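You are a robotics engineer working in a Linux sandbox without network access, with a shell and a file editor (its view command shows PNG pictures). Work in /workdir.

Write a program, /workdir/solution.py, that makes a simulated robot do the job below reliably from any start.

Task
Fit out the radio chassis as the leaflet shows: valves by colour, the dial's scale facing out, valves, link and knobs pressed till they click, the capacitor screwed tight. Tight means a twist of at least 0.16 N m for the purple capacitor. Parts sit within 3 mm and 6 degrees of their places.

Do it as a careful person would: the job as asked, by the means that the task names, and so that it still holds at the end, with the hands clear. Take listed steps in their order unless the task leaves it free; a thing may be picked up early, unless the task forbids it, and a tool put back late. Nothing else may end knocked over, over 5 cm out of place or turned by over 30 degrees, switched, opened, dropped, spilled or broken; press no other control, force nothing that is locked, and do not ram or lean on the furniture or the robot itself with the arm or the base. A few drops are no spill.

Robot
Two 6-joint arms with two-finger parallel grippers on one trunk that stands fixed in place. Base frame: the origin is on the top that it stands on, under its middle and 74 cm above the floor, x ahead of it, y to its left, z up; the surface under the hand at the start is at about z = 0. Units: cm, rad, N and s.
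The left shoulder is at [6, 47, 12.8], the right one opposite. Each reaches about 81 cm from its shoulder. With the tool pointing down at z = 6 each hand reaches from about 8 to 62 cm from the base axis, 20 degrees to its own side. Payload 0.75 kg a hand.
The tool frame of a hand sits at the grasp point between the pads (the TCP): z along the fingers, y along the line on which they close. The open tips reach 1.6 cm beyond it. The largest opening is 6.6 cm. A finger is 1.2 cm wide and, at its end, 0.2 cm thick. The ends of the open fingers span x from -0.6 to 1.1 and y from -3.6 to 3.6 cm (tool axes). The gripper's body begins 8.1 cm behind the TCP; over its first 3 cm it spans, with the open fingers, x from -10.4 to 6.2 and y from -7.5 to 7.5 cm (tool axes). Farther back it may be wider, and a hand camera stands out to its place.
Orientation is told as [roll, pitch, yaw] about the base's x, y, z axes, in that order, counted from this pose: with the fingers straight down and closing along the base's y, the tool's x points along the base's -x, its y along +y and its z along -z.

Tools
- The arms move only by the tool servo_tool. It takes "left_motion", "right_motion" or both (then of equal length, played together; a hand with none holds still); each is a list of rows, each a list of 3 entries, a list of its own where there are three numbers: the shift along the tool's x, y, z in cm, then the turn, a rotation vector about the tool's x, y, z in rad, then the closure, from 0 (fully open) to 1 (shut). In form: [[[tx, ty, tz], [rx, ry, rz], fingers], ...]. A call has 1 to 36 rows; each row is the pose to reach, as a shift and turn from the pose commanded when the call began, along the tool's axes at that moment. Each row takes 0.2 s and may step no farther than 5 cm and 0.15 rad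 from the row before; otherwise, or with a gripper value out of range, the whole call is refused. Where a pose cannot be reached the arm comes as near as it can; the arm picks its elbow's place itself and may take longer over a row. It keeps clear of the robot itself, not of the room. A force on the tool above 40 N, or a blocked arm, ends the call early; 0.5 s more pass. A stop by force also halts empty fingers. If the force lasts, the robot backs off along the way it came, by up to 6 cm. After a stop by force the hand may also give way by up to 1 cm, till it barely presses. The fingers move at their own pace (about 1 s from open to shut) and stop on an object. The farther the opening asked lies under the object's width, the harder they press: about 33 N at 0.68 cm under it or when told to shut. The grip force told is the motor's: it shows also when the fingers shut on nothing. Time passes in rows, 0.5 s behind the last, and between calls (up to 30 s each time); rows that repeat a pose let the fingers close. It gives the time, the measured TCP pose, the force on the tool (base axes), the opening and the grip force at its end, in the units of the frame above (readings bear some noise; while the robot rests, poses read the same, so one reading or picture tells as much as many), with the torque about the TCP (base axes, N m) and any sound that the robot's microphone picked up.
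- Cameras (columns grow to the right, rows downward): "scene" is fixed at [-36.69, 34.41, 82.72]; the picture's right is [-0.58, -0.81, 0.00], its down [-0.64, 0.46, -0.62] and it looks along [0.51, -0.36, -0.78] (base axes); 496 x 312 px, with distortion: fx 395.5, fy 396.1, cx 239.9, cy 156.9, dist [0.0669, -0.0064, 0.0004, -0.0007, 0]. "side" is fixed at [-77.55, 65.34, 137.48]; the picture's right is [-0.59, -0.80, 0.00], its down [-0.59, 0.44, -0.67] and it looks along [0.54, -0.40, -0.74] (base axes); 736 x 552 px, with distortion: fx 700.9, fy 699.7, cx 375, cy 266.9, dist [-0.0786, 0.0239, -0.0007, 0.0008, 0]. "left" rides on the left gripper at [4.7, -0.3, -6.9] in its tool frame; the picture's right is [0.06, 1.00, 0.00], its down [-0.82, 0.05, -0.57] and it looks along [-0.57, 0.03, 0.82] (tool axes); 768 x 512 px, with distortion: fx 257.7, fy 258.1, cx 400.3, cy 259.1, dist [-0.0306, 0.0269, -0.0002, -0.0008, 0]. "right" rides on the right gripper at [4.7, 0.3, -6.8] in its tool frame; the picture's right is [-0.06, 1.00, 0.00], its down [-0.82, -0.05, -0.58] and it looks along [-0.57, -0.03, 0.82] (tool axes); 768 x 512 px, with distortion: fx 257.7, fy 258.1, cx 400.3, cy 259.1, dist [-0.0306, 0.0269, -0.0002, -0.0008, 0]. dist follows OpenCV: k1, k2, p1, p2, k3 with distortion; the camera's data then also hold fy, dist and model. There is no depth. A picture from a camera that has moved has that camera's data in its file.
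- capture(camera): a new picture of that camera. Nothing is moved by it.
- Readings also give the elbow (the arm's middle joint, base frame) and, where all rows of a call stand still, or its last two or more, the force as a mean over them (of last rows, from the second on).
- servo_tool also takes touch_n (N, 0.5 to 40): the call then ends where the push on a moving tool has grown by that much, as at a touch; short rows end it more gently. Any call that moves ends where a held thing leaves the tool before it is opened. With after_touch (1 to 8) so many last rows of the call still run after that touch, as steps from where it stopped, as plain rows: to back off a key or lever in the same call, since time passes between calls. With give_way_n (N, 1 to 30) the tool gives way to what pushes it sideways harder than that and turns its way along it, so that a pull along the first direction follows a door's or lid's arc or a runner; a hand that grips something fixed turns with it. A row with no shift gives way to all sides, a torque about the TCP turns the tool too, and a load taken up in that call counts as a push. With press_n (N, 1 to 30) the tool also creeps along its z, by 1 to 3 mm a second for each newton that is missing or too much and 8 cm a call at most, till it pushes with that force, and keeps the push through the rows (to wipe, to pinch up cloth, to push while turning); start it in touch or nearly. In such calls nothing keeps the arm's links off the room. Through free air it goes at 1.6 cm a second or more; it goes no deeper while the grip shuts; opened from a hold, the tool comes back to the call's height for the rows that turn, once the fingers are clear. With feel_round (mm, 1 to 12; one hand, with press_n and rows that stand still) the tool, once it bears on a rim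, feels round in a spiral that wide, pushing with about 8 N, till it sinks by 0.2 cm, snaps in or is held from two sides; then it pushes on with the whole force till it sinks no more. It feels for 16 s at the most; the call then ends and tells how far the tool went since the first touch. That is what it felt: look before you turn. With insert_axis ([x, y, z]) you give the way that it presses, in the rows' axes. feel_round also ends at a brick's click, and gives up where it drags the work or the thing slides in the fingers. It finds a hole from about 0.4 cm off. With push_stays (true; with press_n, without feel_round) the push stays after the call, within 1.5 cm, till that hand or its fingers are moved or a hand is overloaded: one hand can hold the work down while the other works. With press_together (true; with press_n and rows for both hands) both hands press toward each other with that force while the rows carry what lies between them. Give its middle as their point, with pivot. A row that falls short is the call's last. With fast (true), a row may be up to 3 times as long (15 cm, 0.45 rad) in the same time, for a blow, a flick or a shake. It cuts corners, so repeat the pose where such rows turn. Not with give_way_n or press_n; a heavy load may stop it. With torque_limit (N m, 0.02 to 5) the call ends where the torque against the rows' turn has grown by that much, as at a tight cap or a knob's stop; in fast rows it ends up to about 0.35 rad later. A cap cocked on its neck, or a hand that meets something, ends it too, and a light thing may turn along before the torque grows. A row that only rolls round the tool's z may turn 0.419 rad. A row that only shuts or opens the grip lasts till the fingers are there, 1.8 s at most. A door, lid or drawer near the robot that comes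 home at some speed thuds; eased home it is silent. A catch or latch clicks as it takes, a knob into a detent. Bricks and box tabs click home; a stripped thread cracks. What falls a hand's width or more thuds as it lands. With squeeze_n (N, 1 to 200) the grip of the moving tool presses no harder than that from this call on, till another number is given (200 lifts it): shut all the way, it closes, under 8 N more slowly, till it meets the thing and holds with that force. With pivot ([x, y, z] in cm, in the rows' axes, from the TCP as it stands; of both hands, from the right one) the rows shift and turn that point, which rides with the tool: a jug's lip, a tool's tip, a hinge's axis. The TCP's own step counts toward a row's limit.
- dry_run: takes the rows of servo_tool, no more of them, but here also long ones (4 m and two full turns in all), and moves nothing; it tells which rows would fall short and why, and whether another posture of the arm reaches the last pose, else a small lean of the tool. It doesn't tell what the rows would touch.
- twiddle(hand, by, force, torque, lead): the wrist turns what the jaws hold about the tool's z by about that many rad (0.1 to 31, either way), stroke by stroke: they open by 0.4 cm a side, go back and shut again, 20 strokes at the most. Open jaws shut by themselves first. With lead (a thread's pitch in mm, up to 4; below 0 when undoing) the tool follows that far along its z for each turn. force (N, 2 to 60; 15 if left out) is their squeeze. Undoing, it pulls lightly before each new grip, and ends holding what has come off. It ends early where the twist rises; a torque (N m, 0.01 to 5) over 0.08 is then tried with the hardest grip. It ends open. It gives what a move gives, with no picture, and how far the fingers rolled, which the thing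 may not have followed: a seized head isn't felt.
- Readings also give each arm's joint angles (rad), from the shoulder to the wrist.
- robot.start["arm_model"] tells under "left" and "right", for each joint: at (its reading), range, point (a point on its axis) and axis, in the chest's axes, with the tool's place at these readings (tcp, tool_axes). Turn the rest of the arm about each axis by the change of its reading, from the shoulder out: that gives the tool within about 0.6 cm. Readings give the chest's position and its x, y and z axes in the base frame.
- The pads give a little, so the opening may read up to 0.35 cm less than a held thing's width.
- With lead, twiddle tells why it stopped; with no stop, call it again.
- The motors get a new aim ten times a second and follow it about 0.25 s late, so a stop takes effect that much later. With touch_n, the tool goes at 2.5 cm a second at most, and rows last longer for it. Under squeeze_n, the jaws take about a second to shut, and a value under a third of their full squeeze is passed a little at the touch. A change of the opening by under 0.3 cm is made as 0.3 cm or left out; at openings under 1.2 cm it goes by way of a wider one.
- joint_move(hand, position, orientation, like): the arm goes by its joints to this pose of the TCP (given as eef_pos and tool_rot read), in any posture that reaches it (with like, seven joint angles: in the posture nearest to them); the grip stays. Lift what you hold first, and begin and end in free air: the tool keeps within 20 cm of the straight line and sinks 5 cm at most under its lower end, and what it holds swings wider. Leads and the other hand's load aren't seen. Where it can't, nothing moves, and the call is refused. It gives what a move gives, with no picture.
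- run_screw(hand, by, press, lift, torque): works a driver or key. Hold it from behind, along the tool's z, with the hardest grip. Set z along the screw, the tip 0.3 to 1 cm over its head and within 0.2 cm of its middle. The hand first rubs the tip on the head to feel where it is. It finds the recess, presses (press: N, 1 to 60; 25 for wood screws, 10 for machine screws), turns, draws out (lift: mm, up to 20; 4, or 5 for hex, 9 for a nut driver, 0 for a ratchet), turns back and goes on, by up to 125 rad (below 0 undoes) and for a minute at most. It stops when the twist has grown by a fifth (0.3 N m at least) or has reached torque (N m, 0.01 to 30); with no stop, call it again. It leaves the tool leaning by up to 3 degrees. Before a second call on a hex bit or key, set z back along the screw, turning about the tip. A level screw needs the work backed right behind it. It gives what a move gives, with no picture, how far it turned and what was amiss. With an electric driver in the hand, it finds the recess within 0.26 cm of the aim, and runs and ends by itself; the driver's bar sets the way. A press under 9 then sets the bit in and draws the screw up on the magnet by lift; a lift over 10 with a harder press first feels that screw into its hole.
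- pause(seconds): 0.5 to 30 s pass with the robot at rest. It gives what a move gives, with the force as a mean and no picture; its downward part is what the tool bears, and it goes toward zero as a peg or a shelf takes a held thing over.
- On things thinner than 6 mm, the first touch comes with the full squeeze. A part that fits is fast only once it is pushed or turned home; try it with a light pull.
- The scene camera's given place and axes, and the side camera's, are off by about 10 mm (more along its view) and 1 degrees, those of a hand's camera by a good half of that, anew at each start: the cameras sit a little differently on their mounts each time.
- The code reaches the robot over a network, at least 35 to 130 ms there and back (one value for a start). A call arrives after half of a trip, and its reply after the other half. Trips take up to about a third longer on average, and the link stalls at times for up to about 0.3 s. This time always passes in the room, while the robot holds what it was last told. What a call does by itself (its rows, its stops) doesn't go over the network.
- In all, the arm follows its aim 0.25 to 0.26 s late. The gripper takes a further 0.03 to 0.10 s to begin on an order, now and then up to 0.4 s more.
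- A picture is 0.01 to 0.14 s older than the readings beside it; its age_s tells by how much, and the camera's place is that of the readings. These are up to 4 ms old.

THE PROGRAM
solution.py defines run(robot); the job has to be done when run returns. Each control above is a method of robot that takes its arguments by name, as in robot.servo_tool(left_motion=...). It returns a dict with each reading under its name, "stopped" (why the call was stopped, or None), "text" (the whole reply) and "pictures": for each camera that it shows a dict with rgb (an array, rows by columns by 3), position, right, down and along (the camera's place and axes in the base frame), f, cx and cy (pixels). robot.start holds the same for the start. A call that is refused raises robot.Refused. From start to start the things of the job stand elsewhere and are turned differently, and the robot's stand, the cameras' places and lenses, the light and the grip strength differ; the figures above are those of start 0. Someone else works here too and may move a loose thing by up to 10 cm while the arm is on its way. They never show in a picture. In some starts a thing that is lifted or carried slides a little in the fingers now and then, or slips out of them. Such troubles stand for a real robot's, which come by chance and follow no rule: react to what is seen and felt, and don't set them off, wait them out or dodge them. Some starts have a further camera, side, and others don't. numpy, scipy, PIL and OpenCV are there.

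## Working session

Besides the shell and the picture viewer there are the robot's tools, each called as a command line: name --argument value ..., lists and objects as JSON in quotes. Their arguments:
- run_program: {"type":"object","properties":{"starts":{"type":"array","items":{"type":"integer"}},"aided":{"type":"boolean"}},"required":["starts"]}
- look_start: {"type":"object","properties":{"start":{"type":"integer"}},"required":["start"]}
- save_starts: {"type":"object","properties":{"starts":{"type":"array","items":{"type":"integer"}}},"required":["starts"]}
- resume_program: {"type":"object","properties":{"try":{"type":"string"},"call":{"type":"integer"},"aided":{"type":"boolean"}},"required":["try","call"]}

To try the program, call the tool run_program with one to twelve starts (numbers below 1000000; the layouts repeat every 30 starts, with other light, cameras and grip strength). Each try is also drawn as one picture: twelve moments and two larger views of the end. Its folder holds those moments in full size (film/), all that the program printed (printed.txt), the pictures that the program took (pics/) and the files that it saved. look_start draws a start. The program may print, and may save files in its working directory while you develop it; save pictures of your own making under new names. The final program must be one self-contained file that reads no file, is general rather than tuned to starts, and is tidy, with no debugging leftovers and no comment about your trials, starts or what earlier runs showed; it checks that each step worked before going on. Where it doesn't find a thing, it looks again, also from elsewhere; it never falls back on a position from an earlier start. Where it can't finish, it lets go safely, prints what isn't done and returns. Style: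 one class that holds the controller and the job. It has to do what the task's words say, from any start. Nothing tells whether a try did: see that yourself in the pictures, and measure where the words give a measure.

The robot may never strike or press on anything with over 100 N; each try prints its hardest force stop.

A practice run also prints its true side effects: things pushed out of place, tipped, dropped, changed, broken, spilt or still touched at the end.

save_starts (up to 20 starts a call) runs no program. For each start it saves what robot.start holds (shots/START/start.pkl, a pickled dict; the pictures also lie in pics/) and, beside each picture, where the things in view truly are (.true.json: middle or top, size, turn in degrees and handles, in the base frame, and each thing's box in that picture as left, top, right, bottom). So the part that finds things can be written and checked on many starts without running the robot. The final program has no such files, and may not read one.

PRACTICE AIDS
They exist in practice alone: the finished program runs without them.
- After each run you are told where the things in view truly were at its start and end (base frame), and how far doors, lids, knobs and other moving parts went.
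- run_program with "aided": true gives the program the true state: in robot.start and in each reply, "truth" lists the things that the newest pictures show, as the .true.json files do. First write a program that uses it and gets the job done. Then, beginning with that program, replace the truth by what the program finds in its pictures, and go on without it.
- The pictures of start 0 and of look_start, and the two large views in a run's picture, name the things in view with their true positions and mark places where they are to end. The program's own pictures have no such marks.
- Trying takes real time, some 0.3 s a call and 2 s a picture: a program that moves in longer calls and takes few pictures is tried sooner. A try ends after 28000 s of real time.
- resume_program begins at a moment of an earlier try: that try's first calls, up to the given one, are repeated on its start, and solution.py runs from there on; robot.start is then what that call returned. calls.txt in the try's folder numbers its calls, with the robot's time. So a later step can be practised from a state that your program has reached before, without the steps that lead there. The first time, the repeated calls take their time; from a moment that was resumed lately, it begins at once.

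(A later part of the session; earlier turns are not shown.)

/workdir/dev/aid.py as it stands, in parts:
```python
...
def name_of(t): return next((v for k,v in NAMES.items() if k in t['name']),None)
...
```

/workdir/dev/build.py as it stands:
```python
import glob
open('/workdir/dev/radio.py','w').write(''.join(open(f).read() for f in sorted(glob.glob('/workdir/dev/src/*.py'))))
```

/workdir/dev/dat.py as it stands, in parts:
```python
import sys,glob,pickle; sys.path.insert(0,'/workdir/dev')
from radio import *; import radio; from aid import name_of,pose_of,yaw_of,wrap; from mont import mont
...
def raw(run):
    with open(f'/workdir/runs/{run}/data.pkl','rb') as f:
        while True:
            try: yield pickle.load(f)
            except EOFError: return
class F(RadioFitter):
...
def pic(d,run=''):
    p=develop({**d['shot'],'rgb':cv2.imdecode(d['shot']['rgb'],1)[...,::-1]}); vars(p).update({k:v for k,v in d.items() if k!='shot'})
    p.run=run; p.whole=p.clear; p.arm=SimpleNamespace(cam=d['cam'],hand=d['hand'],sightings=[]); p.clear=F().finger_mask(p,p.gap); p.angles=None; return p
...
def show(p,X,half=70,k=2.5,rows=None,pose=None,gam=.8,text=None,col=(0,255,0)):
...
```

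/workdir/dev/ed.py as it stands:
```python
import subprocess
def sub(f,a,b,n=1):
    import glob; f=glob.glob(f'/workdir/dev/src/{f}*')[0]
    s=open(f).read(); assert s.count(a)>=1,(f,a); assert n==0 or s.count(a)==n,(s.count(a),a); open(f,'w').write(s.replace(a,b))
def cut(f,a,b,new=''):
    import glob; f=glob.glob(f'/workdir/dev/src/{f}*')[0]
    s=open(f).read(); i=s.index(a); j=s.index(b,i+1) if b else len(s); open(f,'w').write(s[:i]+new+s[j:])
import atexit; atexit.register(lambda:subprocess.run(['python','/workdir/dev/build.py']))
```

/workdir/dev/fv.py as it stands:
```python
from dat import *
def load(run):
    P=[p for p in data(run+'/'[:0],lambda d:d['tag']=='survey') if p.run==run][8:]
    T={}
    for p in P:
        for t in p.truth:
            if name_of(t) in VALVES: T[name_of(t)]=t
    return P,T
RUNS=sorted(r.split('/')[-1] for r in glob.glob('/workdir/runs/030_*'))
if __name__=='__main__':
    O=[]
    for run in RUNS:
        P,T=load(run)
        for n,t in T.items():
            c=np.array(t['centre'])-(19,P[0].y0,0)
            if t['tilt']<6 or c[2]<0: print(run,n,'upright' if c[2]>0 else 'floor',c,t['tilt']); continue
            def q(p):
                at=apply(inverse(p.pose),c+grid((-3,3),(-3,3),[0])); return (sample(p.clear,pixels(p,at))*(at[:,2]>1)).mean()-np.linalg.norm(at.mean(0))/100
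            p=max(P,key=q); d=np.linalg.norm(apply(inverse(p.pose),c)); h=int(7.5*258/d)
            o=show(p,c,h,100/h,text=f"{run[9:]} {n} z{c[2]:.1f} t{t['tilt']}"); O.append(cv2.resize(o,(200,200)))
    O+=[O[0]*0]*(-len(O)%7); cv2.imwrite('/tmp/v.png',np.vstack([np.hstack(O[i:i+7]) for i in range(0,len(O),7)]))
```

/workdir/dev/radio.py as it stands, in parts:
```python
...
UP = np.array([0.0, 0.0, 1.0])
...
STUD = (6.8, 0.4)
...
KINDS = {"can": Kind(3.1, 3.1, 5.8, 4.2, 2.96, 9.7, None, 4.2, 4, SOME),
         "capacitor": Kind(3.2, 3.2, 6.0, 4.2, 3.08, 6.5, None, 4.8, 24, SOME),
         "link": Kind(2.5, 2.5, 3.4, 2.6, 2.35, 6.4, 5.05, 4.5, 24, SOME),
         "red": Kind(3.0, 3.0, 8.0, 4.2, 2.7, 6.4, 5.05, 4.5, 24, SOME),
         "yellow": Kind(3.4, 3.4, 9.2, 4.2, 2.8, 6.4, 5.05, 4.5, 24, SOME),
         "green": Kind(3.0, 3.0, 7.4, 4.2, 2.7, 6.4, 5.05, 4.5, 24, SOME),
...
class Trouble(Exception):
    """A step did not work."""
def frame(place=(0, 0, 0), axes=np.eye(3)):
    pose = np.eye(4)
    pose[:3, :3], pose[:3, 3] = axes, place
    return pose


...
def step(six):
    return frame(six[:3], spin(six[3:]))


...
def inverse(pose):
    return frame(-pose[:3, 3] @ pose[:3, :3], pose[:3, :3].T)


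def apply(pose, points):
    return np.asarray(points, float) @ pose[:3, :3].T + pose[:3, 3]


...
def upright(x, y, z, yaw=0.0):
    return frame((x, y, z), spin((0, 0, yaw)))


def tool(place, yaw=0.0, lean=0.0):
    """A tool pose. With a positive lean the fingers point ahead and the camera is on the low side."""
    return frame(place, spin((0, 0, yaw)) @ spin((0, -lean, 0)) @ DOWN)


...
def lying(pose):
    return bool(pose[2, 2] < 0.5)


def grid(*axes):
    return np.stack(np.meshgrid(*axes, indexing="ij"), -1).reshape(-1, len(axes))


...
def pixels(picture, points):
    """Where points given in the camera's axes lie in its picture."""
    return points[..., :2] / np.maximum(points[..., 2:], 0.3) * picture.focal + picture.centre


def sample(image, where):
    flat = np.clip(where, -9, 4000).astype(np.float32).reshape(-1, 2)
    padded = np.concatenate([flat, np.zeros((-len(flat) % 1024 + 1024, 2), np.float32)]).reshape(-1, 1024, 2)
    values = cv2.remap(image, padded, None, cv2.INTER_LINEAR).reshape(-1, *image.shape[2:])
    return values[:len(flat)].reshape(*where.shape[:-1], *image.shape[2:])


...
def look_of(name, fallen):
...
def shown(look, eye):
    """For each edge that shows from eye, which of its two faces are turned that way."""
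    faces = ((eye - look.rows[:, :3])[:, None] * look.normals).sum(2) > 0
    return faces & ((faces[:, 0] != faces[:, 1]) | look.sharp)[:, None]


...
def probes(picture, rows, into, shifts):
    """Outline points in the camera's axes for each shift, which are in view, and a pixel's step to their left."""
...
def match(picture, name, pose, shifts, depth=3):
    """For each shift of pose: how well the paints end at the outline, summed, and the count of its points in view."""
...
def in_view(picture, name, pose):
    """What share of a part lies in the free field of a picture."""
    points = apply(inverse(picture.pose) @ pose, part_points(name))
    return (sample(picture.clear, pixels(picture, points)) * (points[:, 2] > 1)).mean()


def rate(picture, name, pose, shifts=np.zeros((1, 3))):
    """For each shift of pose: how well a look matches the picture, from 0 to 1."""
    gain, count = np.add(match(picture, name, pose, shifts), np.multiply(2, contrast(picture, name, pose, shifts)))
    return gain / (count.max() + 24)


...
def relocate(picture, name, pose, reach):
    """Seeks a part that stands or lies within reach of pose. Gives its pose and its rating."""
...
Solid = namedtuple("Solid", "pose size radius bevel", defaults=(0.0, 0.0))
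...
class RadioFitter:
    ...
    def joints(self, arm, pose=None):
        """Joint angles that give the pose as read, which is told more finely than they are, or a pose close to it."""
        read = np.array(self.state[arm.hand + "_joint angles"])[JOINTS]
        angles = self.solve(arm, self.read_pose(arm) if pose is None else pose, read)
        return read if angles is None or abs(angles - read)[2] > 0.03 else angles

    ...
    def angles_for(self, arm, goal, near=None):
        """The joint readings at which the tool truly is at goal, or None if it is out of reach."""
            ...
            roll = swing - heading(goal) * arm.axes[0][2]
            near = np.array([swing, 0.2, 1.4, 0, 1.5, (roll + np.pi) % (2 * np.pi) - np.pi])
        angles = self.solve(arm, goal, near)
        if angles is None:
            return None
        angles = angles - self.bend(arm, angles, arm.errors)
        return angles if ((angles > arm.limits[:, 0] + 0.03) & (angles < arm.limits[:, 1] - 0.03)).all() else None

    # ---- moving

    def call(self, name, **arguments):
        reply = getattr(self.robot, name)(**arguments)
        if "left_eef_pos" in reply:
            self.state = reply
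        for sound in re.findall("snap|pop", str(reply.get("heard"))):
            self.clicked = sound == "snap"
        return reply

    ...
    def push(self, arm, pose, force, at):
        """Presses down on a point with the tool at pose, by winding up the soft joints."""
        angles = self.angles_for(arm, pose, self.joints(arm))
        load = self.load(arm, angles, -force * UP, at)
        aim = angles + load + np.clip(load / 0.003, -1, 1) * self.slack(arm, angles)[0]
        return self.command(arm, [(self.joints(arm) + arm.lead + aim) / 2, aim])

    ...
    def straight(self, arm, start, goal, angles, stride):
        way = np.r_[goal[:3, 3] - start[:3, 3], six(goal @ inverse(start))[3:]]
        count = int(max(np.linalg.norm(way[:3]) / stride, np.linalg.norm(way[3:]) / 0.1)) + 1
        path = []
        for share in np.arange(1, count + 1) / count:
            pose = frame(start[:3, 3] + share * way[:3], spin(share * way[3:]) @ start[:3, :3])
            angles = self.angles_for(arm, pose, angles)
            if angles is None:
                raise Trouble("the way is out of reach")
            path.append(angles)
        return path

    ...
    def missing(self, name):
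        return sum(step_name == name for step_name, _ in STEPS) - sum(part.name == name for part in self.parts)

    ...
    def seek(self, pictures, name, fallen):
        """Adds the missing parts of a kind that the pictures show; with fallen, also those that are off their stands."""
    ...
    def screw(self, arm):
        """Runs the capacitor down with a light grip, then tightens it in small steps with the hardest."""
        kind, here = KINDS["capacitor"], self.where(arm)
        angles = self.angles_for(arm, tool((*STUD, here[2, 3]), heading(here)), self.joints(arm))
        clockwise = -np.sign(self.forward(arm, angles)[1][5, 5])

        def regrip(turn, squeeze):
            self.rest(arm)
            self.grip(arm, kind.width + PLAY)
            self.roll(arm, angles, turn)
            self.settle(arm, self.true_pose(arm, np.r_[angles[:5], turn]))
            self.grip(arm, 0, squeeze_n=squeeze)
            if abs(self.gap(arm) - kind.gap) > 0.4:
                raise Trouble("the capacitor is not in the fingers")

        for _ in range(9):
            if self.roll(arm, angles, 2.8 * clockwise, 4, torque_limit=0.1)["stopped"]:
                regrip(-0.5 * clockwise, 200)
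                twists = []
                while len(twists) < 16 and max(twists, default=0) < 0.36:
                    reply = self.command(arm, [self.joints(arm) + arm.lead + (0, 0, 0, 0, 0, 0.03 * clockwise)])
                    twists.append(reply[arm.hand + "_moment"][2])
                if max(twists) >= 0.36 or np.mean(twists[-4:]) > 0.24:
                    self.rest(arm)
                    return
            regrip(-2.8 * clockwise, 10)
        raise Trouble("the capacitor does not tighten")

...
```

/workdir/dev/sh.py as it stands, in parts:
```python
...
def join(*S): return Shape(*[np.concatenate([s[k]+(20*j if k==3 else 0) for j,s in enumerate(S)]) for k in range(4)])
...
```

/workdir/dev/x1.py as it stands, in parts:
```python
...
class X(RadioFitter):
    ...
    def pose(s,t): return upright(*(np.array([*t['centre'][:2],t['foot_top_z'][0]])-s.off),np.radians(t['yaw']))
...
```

```bash
cd /workdir/dev && cat > /tmp/e8.py <<'E'
import sys; sys.path.insert(0,'/workdir/dev')
from ed import *
sub('5arm','''    # ---- moving
''','''    def angles_near(self, arm, goal, near):
        angles = self.angles_for(arm, goal, near)
        if angles is None:
            raise Trouble("the way is out of reach")
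        return angles

    # ---- moving
''')
sub('5arm','''            angles = self.angles_for(arm, pose, angles)
            if angles is None:
                raise Trouble("the way is out of reach")
''','''            angles = self.angles_near(arm, pose, angles)
''')
sub('5arm','angles = self.angles_for(arm, pose, self.joints(arm))','angles = self.angles_near(arm, pose, self.joints(arm))')
sub('9job','angles = self.angles_for(arm, tool((*STUD','angles = self.angles_near(arm, tool((*STUD')
E
python /tmp/e8.py; cat > fv4.py <<'E'
from dat import *
from multiprocessing import Pool
import time
cv2.setNumThreads(1)
RUNS=[r for r in sorted(r.split('/')[-1] for r in glob.glob('/workdir/runs/031_*')) if r!='031_start13']
def load(run):
    P=[pic(d,run) for d in raw(run) if d['tag']=='survey' and d['how']]
    T={}
    for p in P:
        for t in p.truth:
            if name_of(t): T[(name_of(t),tuple(t['centre']))]=t
    known=[(n,apply(q,KINDS[n].height/2*UP)) for n,q,f in P[0].parts]; L={}
    for (n,c),t in T.items():
        c=np.array(c)-(19,P[0].y0,0)
        if not any(n==m and np.linalg.norm(c-k)<1.2 for m,k in known): L[n]=(c,t['tilt'])
    return P,L
def make(p):
    s=F(); s.base=p.base; s.fixtures={k:Solid(*f) for k,f in p.fixtures.items()}
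    s.parts=[SimpleNamespace(name=n,pose=q,fitted=f) for n,q,f in p.parts]; s.arms={}; s.examine=lambda part:None
    return s
def one(a):
    run,names=a; P,T=load(run); out=[]
    for name in names:
        if name not in T or not make(P[0]).missing(name): continue
        c,tilt=T[name]; line=f"{run[9:]} {name} {c.round(0)} t{tilt}:"
        for how,hand in itertools.product(((0,),(0,True),(1,True)),('left','right')):
            if hand!=('left' if c[1]+P[0].y0>0 else 'right') and not(abs(c[1]+P[0].y0)<8 and len(how)>1): continue
            ps=[p for p in P if p.hand==hand and p.how==how]; s=make(ps[0]); L=[]; real=s.candidates; t0=time.process_time()
            def spy(*a):
                r=list(real(*a[:-1],0.3)); L.extend(r); return r
            s.candidates=spy; s.seek(ps,name,True); L.sort(key=lambda e:-e[0])
            line+=f" | {'WC'[len(how)-1]}{hand[0]} "+' '.join(f"{m:.2f}{'L' if lying(q) else 'U'}{np.linalg.norm(apply(q,KINDS[name].height/2*UP)-c):.1f}" for m,q in L[:2])+f' ({time.process_time()-t0:.0f})'
        print(line,flush=True)
if __name__=='__main__':
    with Pool(2) as pool: pool.map(one,[(r,eval(sys.argv[1])) for r in RUNS],1)
E
OMP_NUM_THREADS=1 timeout 570 python -u fv4.py '("red","yellow","green","blue","capacitor","shield")'
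```

```text
10 red [ 7. 10.  6.] t93: | Wl 0.40U22.6 (5) | Cl 0.55L3.9 0.37U20.8 (11) | Cl 0.57L4.0 (10)
11 red [ 0. 21.  2.] t92: | Wl  (5) | Cl 0.47U10.8 0.43L5.6 (13) | Cl 0.54U10.5 0.41L5.7 (9)
10 blue [16. 18.  2.] t92: | Wl 0.64L4.1 (2) | Cl 0.62L4.3 (7) | Cl  (9)
11 green [-4. -5.  6.] t92: | Wr  (2) | Cl 0.41U8.2 (7) | Cr 0.59L0.2 (6) | Cl  (5) | Cr 0.58L0.2 (6)
11 capacitor [ 20. -33.   2.] t90: | Wr 1.05L0.1 1.01L0.7 (3) | Cr 1.04L0.8 1.01L0.2 (7) | Cr 1.10L0.0 0.74L0.8 (8)
10 capacitor [7. 3. 7.] t45: | Wl  (1) | Cl 0.54L1.8 (8) | Cr 0.66L1.6 0.61L1.8 (9) | Cl 0.37L18.3 (11) | Cr 0.75L1.7 (10)
10 shield [-14.  16.   3.] t0: | Wl 0.78U0.2 (33) | Cl 0.85U0.0 (88) | Cl 0.79U0.1 0.43U0.3 (98)
14 yellow [-4.  7.  6.] t88: | Wl  (5) | Cl 0.49U6.0 (18) | Cr  (17) | Cl  (19) | Cr  (13)
11 shield [-4.  0.  7.] t68: | Wl  (32) | Cl 0.59L1.3 0.55L1.2 (75) | Cr 0.74L1.3 0.67L1.4 (75) | Cl 0.62L1.3 0.57L1.2 (66) | Cr 0.72L1.3 0.64L1.3 (74)
14 green [ 2. 35.  4.] t0: | Wl 1.07U0.3 1.00U0.8 (6) | Cl 1.05U0.2 0.95U0.9 (11) | Cl 1.05U0.1 0.98U0.9 (10)
14 capacitor [ 16. -13.   2.] t90: | Wr  (3) | Cr 0.97L0.0 0.85L0.7 (8) | Cr 1.02L0.2 0.89L0.9 (7)
15 yellow [ 0.  6. 10.] t4: | Wl  (8) | Cl  (19) | Cl 0.59U1.3 (13)
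15 green [2. 0. 9.] t0: | Wl  (3) | Cl 0.60U1.5 (7) | Cr 0.54U1.5 (7) | Cl 0.57U1.4 (7) | Cr 0.69U1.6 (6)
15 capacitor [  8. -38.   2.] t90: | Wr 1.10L0.3 0.90L0.4 (3) | Cr 1.09L0.3 0.80L0.4 (9) | Cr 1.08L0.3 0.72L0.3 (11)
```

```bash
cd /workdir/dev && cat > fv5.py <<'E'
from fv4 import *
def posed(name,c,tilt,yaw): return upright(*c,yaw)@step((0,0,0,0,np.radians(tilt),0))@frame(-(KINDS[name].height/2-.08)*UP)
def one(run):
    P,T=load(run); out=[]
    for name,(c,tilt) in T.items():
        if name not in VALVES or tilt<45: continue
        V=[p for p in P if len(p.how)>1 and p.how[0]==0 and in_view(p,name,posed(name,c,tilt,0))>.5]; V.sort(key=lambda p:np.linalg.norm(p.pose[:3,3]-c)); V=V[:4]
        if not V: print(run,name,'unseen'); continue
        sh=grid(*[np.arange(-.4,.41,.1)]*2,[0]); ys=np.arange(120)*np.pi/60
        R=np.array([[rate(p,name,posed(name,c,tilt,y),sh).max() for p in V] for y in ys]); y=ys[R.mean(1).argmax()]; q=posed(name,c,tilt,y); O=[]
        for p in V:
            pp,r=relocate(p,name,q,.45); d=np.linalg.norm(apply(inverse(p.pose),c)); h=int(7*258/d); look=look_of(name,True); g,n=match(p,name,pp,np.zeros((1,3)))
            O.append(cv2.resize(show(p,c,h,90/h,look.rows[shown(look,(inverse(pp)@p.pose)[:3,3]).any(1)],pp,text=f"{run[9:]} d{d:.0f} r{r:.2f} m{g[0]/(n[0]+1):.2f}"),(180,180)))
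        out.append((np.hstack((O+[O[0]*0]*4)[:4]),run,name,q))
    return out
if __name__=='__main__':
    with Pool(2) as pool: R=sum(pool.map(one,RUNS,1),[])
    pickle.dump([r[1:] for r in R],open('/tmp/fv5.pkl','wb')); O=[r[0] for r in R]
    O+=[O[0]*0]*(-len(O)%2); cv2.imwrite('/tmp/v.png',np.vstack([np.hstack(O[i:i+2]) for i in range(0,len(O),2)]))
E
OMP_NUM_THREADS=1 timeout 570 python -u fv5.py
```

```text
(no output)
```

View /tmp/v.png

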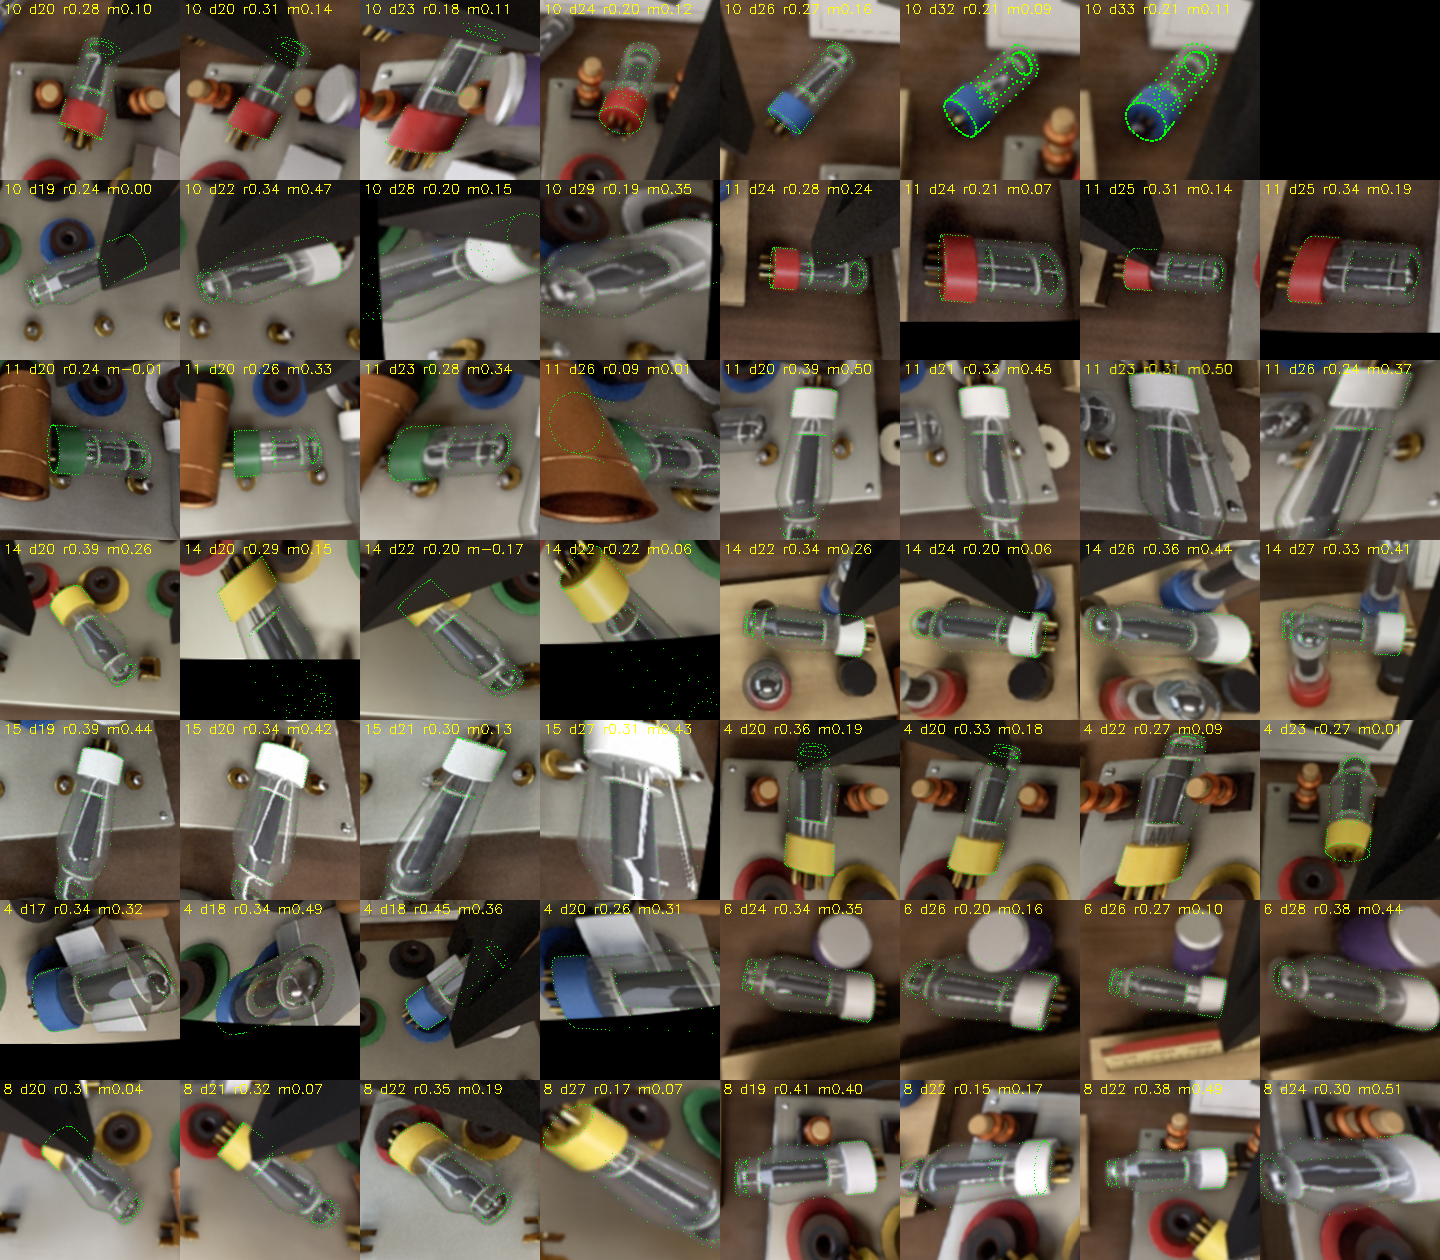

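```bash
cd /workdir/dev && cat > fv6.py <<'E'
from fv4 import *
import fv
R=pickle.load(open('/tmp/fv5.pkl','rb'))+[r[:3] for r in pickle.load(open('/tmp/fv3.pkl','rb'))]
def one(run):
    P=load(run)[0] if run[:3]=='031' else fv.load(run)[0]; out=[]
    for r_,name,q in R:
        if r_!=run: continue
        V=[p for p in P if in_view(p,name,q)>.8]; V.sort(key=lambda p:np.linalg.norm(p.pose[:3,3]-q[:3,3]))
        for p in V[:6]:
            pp,r=relocate(p,name,q,.45)
            if r<.24: continue
            look=look_of(name,True); into=inverse(p.pose)@pp
            row,side=np.nonzero(shown(look,inverse(into)[:3,3])&(look.least<2)); pts,seen,left=probes(p,look.rows[row],into,np.zeros((1,3)))
            inw=3.3*left*(1-2*side)[:,None]; I=sample(p.logs,pixels(p,pts[0]+inw)); O=sample(p.logs,pixels(p,pts[0]-inw)); z=look.rows[row,2]; nz=look.normals[row,side,2]; rad=np.linalg.norm(look.rows[row,:2],axis=1)
            for tag,m in (('side',(z<3.1)&(abs(nz)<.5)),('end',(z<3.1)&(nz<-.5)),('anode',(z>4)&(rad<.7)&(abs(nz)<.5)),('mica',(z>4)&(rad>.8))):
                m=m&(seen[0]>0); out.append((name,tag,I[m],O[m],run))
    return out
if __name__=='__main__':
    with Pool(2) as pool: X=sum(pool.map(one,sorted({r[0] for r in R}),1),[])
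    pickle.dump(X,open('/tmp/fv6.pkl','wb'))
    for name in VALVES:
        for tag in('side','end','anode','mica'):
            I,O=(np.vstack([x[k] for x in X if x[:2]==(name,tag)]) for k in(2,3)); sh=I.mean(1); hue=I-sh[:,None]
            print(name,tag,len(I),'med',np.median(I,0),'shade',np.percentile(sh,[15,50,85]),'hue',np.median(hue,0),'hue sd',(1.5*np.median(abs(hue-np.median(hue,0)),0)),'paint',PAINTS[name if tag in('side','end') else tag])
E
OMP_NUM_THREADS=1 timeout 570 python -u fv6.py
```

```text
yellow side 866 med [0.77 0.93 0.28] shade [0.18 0.66 0.92] hue [ 0.12  0.26 -0.37] hue sd [0.09 0.04 0.12] paint (0.3, 0.3, -0.55)
yellow end 446 med [ 0.2   0.22 -0.57] shade [-0.7  -0.04  0.61] hue [ 0.22  0.26 -0.46] hue sd [0.14 0.08 0.2 ] paint (0.3, 0.3, -0.55)
yellow anode 433 med [-0.35 -0.07  0.21] shade [-0.33 -0.07  0.36] hue [-0.28 -0.01  0.29] hue sd [0.05 0.01 0.05] paint (-0.58, -0.46, -0.28)
yellow mica 255 med [-0.09  0.14  0.38] shade [-0.23  0.15  0.58] hue [-0.24  0.01  0.22] hue sd [0.05 0.02 0.06] paint (0.3, 0.55, 0.78)
green side 391 med [-0.39  0.41  0.2 ] shade [-0.67  0.07  0.59] hue [-0.47  0.36  0.14] hue sd [0.07 0.07 0.06] paint (-0.7, 0.0, -0.33)
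numpy/_core/fromnumeric.py:3860: RuntimeWarning: Mean of empty slice.
  return _methods._mean(a, axis=axis, dtype=dtype,
numpy/_core/_methods.py:136: RuntimeWarning: invalid value encountered in divide
  ret = um.true_divide(
Traceback (most recent call last):
  File "/workdir/dev/fv6.py", line 24, in <module>
    print(name,tag,len(I),'med',np.median(I,0),'shade',np.percentile(sh,[15,50,85]),'hue',np.median(hue,0),'hue sd',(1.5*np.median(abs(hue-np.median(hue,0)),0)),'paint',PAINTS[name if tag in('side','end') else tag])
                                                       ~~~~~~~~~~~~~^^^^^^^^^^^^^^^
IndexError: index -1 is out of bounds for axis 0 with size 0
```

```bash
cd /workdir; ls dev dev/src /tmp/src_029 /tmp/src_026; wc -l dev/src/*.py dev/radio.py; diff -r /tmp/src_029 dev/src
```

```text
/tmp/src_026:
1head.py
2geo.py
3vis.py
3w_look.py
4solid.py
5arm.py
6plan.py
7see.py
8find.py
9job.py

/tmp/src_029:
1head.py
2geo.py
3vis.py
3w_look.py
4solid.py
5arm.py
6plan.py
7see.py
8find.py
9job.py

dev:
__pycache__
a1.py
a2.py
a3.py
a4.py
a5.py
a6.py
a7.py
aid.py
ba0.py
ba1.py
ba2.py
ba3.pkl
ba3.py
bad.pkl
build.py
c59.py
ca.py
cam.py
cl.py
close.pkl
col.py
col2.py
core.py
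dat.py
de.py
dn.py
dn2.py
dn3.py
drop.py
ds.py
ds2.py
ds3.py
ds4.py
ds5.py
dset.py
dv.py
e2.py
ed.py
elev.py
fi.py
fi2.py
fr.py
fr2.py
fv.py
fv2.py
fv3.py
fv4.py
fv5.py
fv6.py
g.npy
h.py
hm.py
hs.py
hs2.py
hs3.py
hs4.py
hs5.py
kin.py
knock.py
lay.py
le.py
le2.py
le3.py
le4.py
le5.py
le6.py
lf.py
lk.py
lo.py
lo2.py
lo3.py
lo4.py
lu.py
lv.py
lv2.py
ly.py
ly2.py
mont.py
ord.py
pl.py
pr.py
radio.py
rd.py
rec.py
rf.py
rp.py
rv.py
rw.py
rw2.py
rw3.py
se.py
sh.py
sk.py
sk2.py
solution_log.py
src
st.py
sta.py
summ.sh
t1.py
t2.py
t3.py
t4.py
t5.py
t6.py
t7.py
t8.py
t9.py
v160.py
vf.py
views.pkl
vis.py
vw.py
wv.py
wv2.py
x1.py
x2.py
x3.py

dev/src:
1head.py
2geo.py
3vis.py
3w_look.py
4solid.py
5arm.py
6plan.py
7see.py
8find.py
9job.py
    95 dev/src/1head.py
    60 dev/src/2geo.py
   124 dev/src/3vis.py
   180 dev/src/3w_look.py
    89 dev/src/4solid.py
   209 dev/src/5arm.py
   205 dev/src/6plan.py
   152 dev/src/7see.py
   201 dev/src/8find.py
   246 dev/src/9job.py
  1561 dev/radio.py
  3122 total
diff -r /tmp/src_029/1head.py dev/src/1head.py
36a37,38
> WIDE_VIEWS = [(27, 30), (22, 41), (15, 27), (6, 25)]         # for the left hand, in the base frame
> CLOSE_VIEWS = [(15, 3), (27, 3), (27, 15), (15, 15), (15, 27), (27, 27), (27, 39), (15, 39)]
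66c68,69
< FALLEN = {"can": ("metal", 0.9), "capacitor": ("purple", 0.9), "knob": ("cream", 0.75), "shield": ("gleam", 0.5)}
---
> FALLEN = {"can": ("metal", 0.9), "capacitor": ("purple", 0.9), "knob": ("cream", 0.75), "shield": ("gleam", 0.5),
>           **{name: (name, 0.5) for name in VALVES}}
diff -r /tmp/src_029/3w_look.py dev/src/3w_look.py
46c46
<         found = body(disc, [(0, 1.26, None), (1.47, 1.26, name), (1.47, 3.04, None)], pitch=0.19)
---
>         found = body(disc, [(0, 1.26, name if fallen else None), (1.47, 1.26, name), (1.47, 3.04, None)], pitch=0.19)
57c57,58
<     return Look(*map(np.array, zip(*found)))
---
>     look = Look(*map(np.array, zip(*found)))
>     return look._replace(colours=look.colours + 0.5 * (fallen and name in VALVES))      # light falls on its side
diff -r /tmp/src_029/4solid.py dev/src/4solid.py
19,20c19,20
< def on_its_side(name, x, y, yaw):
<     """The pose of a part that lies on the table with its top toward yaw."""
---
> def on_its_side(name, x, y, z, yaw):
>     """The pose of a part that lies on a top with its head toward yaw and its paint about x and y."""
22c22,23
<     return upright(x, y, kind.width / 2, yaw) @ step((0, 0, 0, 0, np.pi / 2, 0)) @ frame(-kind.height / 2 * UP)
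---
>     laid = upright(x, y, z + kind.width / 2, yaw) @ step((0, 0, 0, 0, np.pi / 2, 0))
>     return laid @ frame(-min(kind.height / 2, 2.2) * UP)
diff -r /tmp/src_029/5arm.py dev/src/5arm.py
36,38c36,40
<     def joints(self, arm):
<         """Joint angles that give the pose as read, which is told more finely than they are."""
<         return self.solve(arm, self.read_pose(arm), np.array(self.state[arm.hand + "_joint angles"])[JOINTS])
---
>     def joints(self, arm, pose=None):
>         """Joint angles that give the pose as read, which is told more finely than they are, or a pose close to it."""
>         read = np.array(self.state[arm.hand + "_joint angles"])[JOINTS]
>         angles = self.solve(arm, self.read_pose(arm) if pose is None else pose, read)
>         return read if angles is None or abs(angles - read)[2] > 0.03 else angles
92a95,100
>     def angles_near(self, arm, goal, near):
>         angles = self.angles_for(arm, goal, near)
>         if angles is None:
>             raise Trouble("the way is out of reach")
>         return angles
> 
154c162
<         angles = self.angles_for(arm, pose, self.joints(arm))
---
>         angles = self.angles_near(arm, pose, self.joints(arm))
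176,178c184
<             angles = self.angles_for(arm, pose, angles)
<             if angles is None:
<                 raise Trouble("the way is out of reach")
---
>             angles = self.angles_near(arm, pose, angles)
diff -r /tmp/src_029/6plan.py dev/src/6plan.py
61a62,63
>         if self.joints(arm)[2] < 0.4:       # no way can be planned from a straight elbow
>             self.play(arm, [self.joints(arm) + (0, -0.15, 0.3, 0, -0.15, 0)])
162c164
<             spots = [on_its_side(part.name, x, y, yaw) for x, y in table for yaw in np.arange(6) * np.pi / 3]
---
>             spots = [on_its_side(part.name, x, y, 0, yaw) for x, y in table for yaw in np.arange(6) * np.pi / 3]
diff -r /tmp/src_029/7see.py dev/src/7see.py
6,7c6
<         near = self.joints(arm)
<         picture.angles = self.solve(arm, picture.told @ inverse(arm.mount), near)
---
>         picture.angles = self.joints(arm, picture.told @ inverse(arm.mount))
diff -r /tmp/src_029/8find.py dev/src/8find.py
15c15
<     def survey(self, arm, round_=0):
---
>     def survey(self, arm, round_=0, closely=False):
19,20c19,21
<         for x, y in ((27, 30), (22, 41), (15, 27), (6, 25)):
<             yaw, higher = arm.side * (0, -0.6, 0.5)[round_ % 3], 2 * (round_ % 3)
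---
>         yaw, higher = arm.side * (0, -0.6, 0.5)[round_ % 3], 2 * (round_ % 3)
>         for x, y in CLOSE_VIEWS if closely else WIDE_VIEWS:
>             place = (x + higher, arm.side * (y - higher), 17 if closely else 22 + higher)
22c23
<                 self.travel(arm, self.base @ tool((x + higher, arm.side * (y - higher), 22 + higher), yaw, -0.2))
---
>                 self.travel(arm, self.base @ tool(place, yaw, -0.2))
23a25,26
>                 if closely:
>                     self.refer(pictures[-1])
37c40
<     def candidates(self, pictures, name, rests, key, least):
---
>     def candidates(self, pictures, name, rests, key, area, least):
39c42
<         for score, pose in search(pictures, name, rests, key, 0.33, self.area((-8, 45), (-56, 56))):
---
>         for score, pose in search(pictures, name, rests, key, 0.33, area):
46a50,56
>     def tops(self):
>         """What a part may have fallen on, each as its height and its area."""
>         yield 0, self.area((-8, 45), (-56, 56))
>         yield DECK, [(-10, 10), (-17, 17)]
>         if "valve block" in self.fixtures:
>             yield 2, self.fixtures["valve block"].pose[:2, 3:] + (-11, 11)
> 
48c58
<         """Adds the missing parts of a kind that the pictures show; with fallen, also those that lie on their side."""
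---
>         """Adds the missing parts of a kind that the pictures show; with fallen, also those that are off their stands."""
51,55c61,71
<         found = list(self.candidates(pictures, name, [upright(0, 0, foot, yaw) for yaw in yaws], (paint, height), 0.5))
<         if fallen and name in FALLEN:
<             paint, least = FALLEN[name]
<             rests = [on_its_side(name, 0, 0, yaw) for yaw in np.arange(48) * np.pi / 24]
<             found += self.candidates(pictures, name, rests, (paint, 0.9 * KINDS[name].width), least)
---
> 
>         def standing(z, area, least):
>             rests = [upright(0, 0, z, yaw) for yaw in yaws]
>             return self.candidates(pictures, name, rests, (paint, z + height - foot), area, least)
> 
>         found = list(standing(foot, next(self.tops())[1], 0.5))
>         for z, area in self.tops() if fallen and name in FALLEN else ():
>             side_paint, least = FALLEN[name]
>             rests = [on_its_side(name, 0, 0, z, yaw) for yaw in np.arange(48) * np.pi / 24]
>             found += self.candidates(pictures, name, rests, (side_paint, z + 0.9 * KINDS[name].width), area, least)
>             found += standing(z, area, least) if z != foot else ()
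59c75
<                 if lying(pose) and name != "shield":
---
>                 if lying(pose) and name not in ("shield", *VALVES):
115c131
<         for arm in arms:
---
>         for arm, closely in itertools.product(arms, (False, True)):
117c133
<                 self.take_stock(self.survey(arm, round_), fallen=True)
---
>                 self.take_stock(self.survey(arm, round_, closely), fallen=True)
diff -r /tmp/src_029/9job.py dev/src/9job.py
123c123
<         angles = self.angles_for(arm, tool((*STUD, here[2, 3]), heading(here)), self.joints(arm))
---
>         angles = self.angles_near(arm, tool((*STUD, here[2, 3]), heading(here)), self.joints(arm))
```

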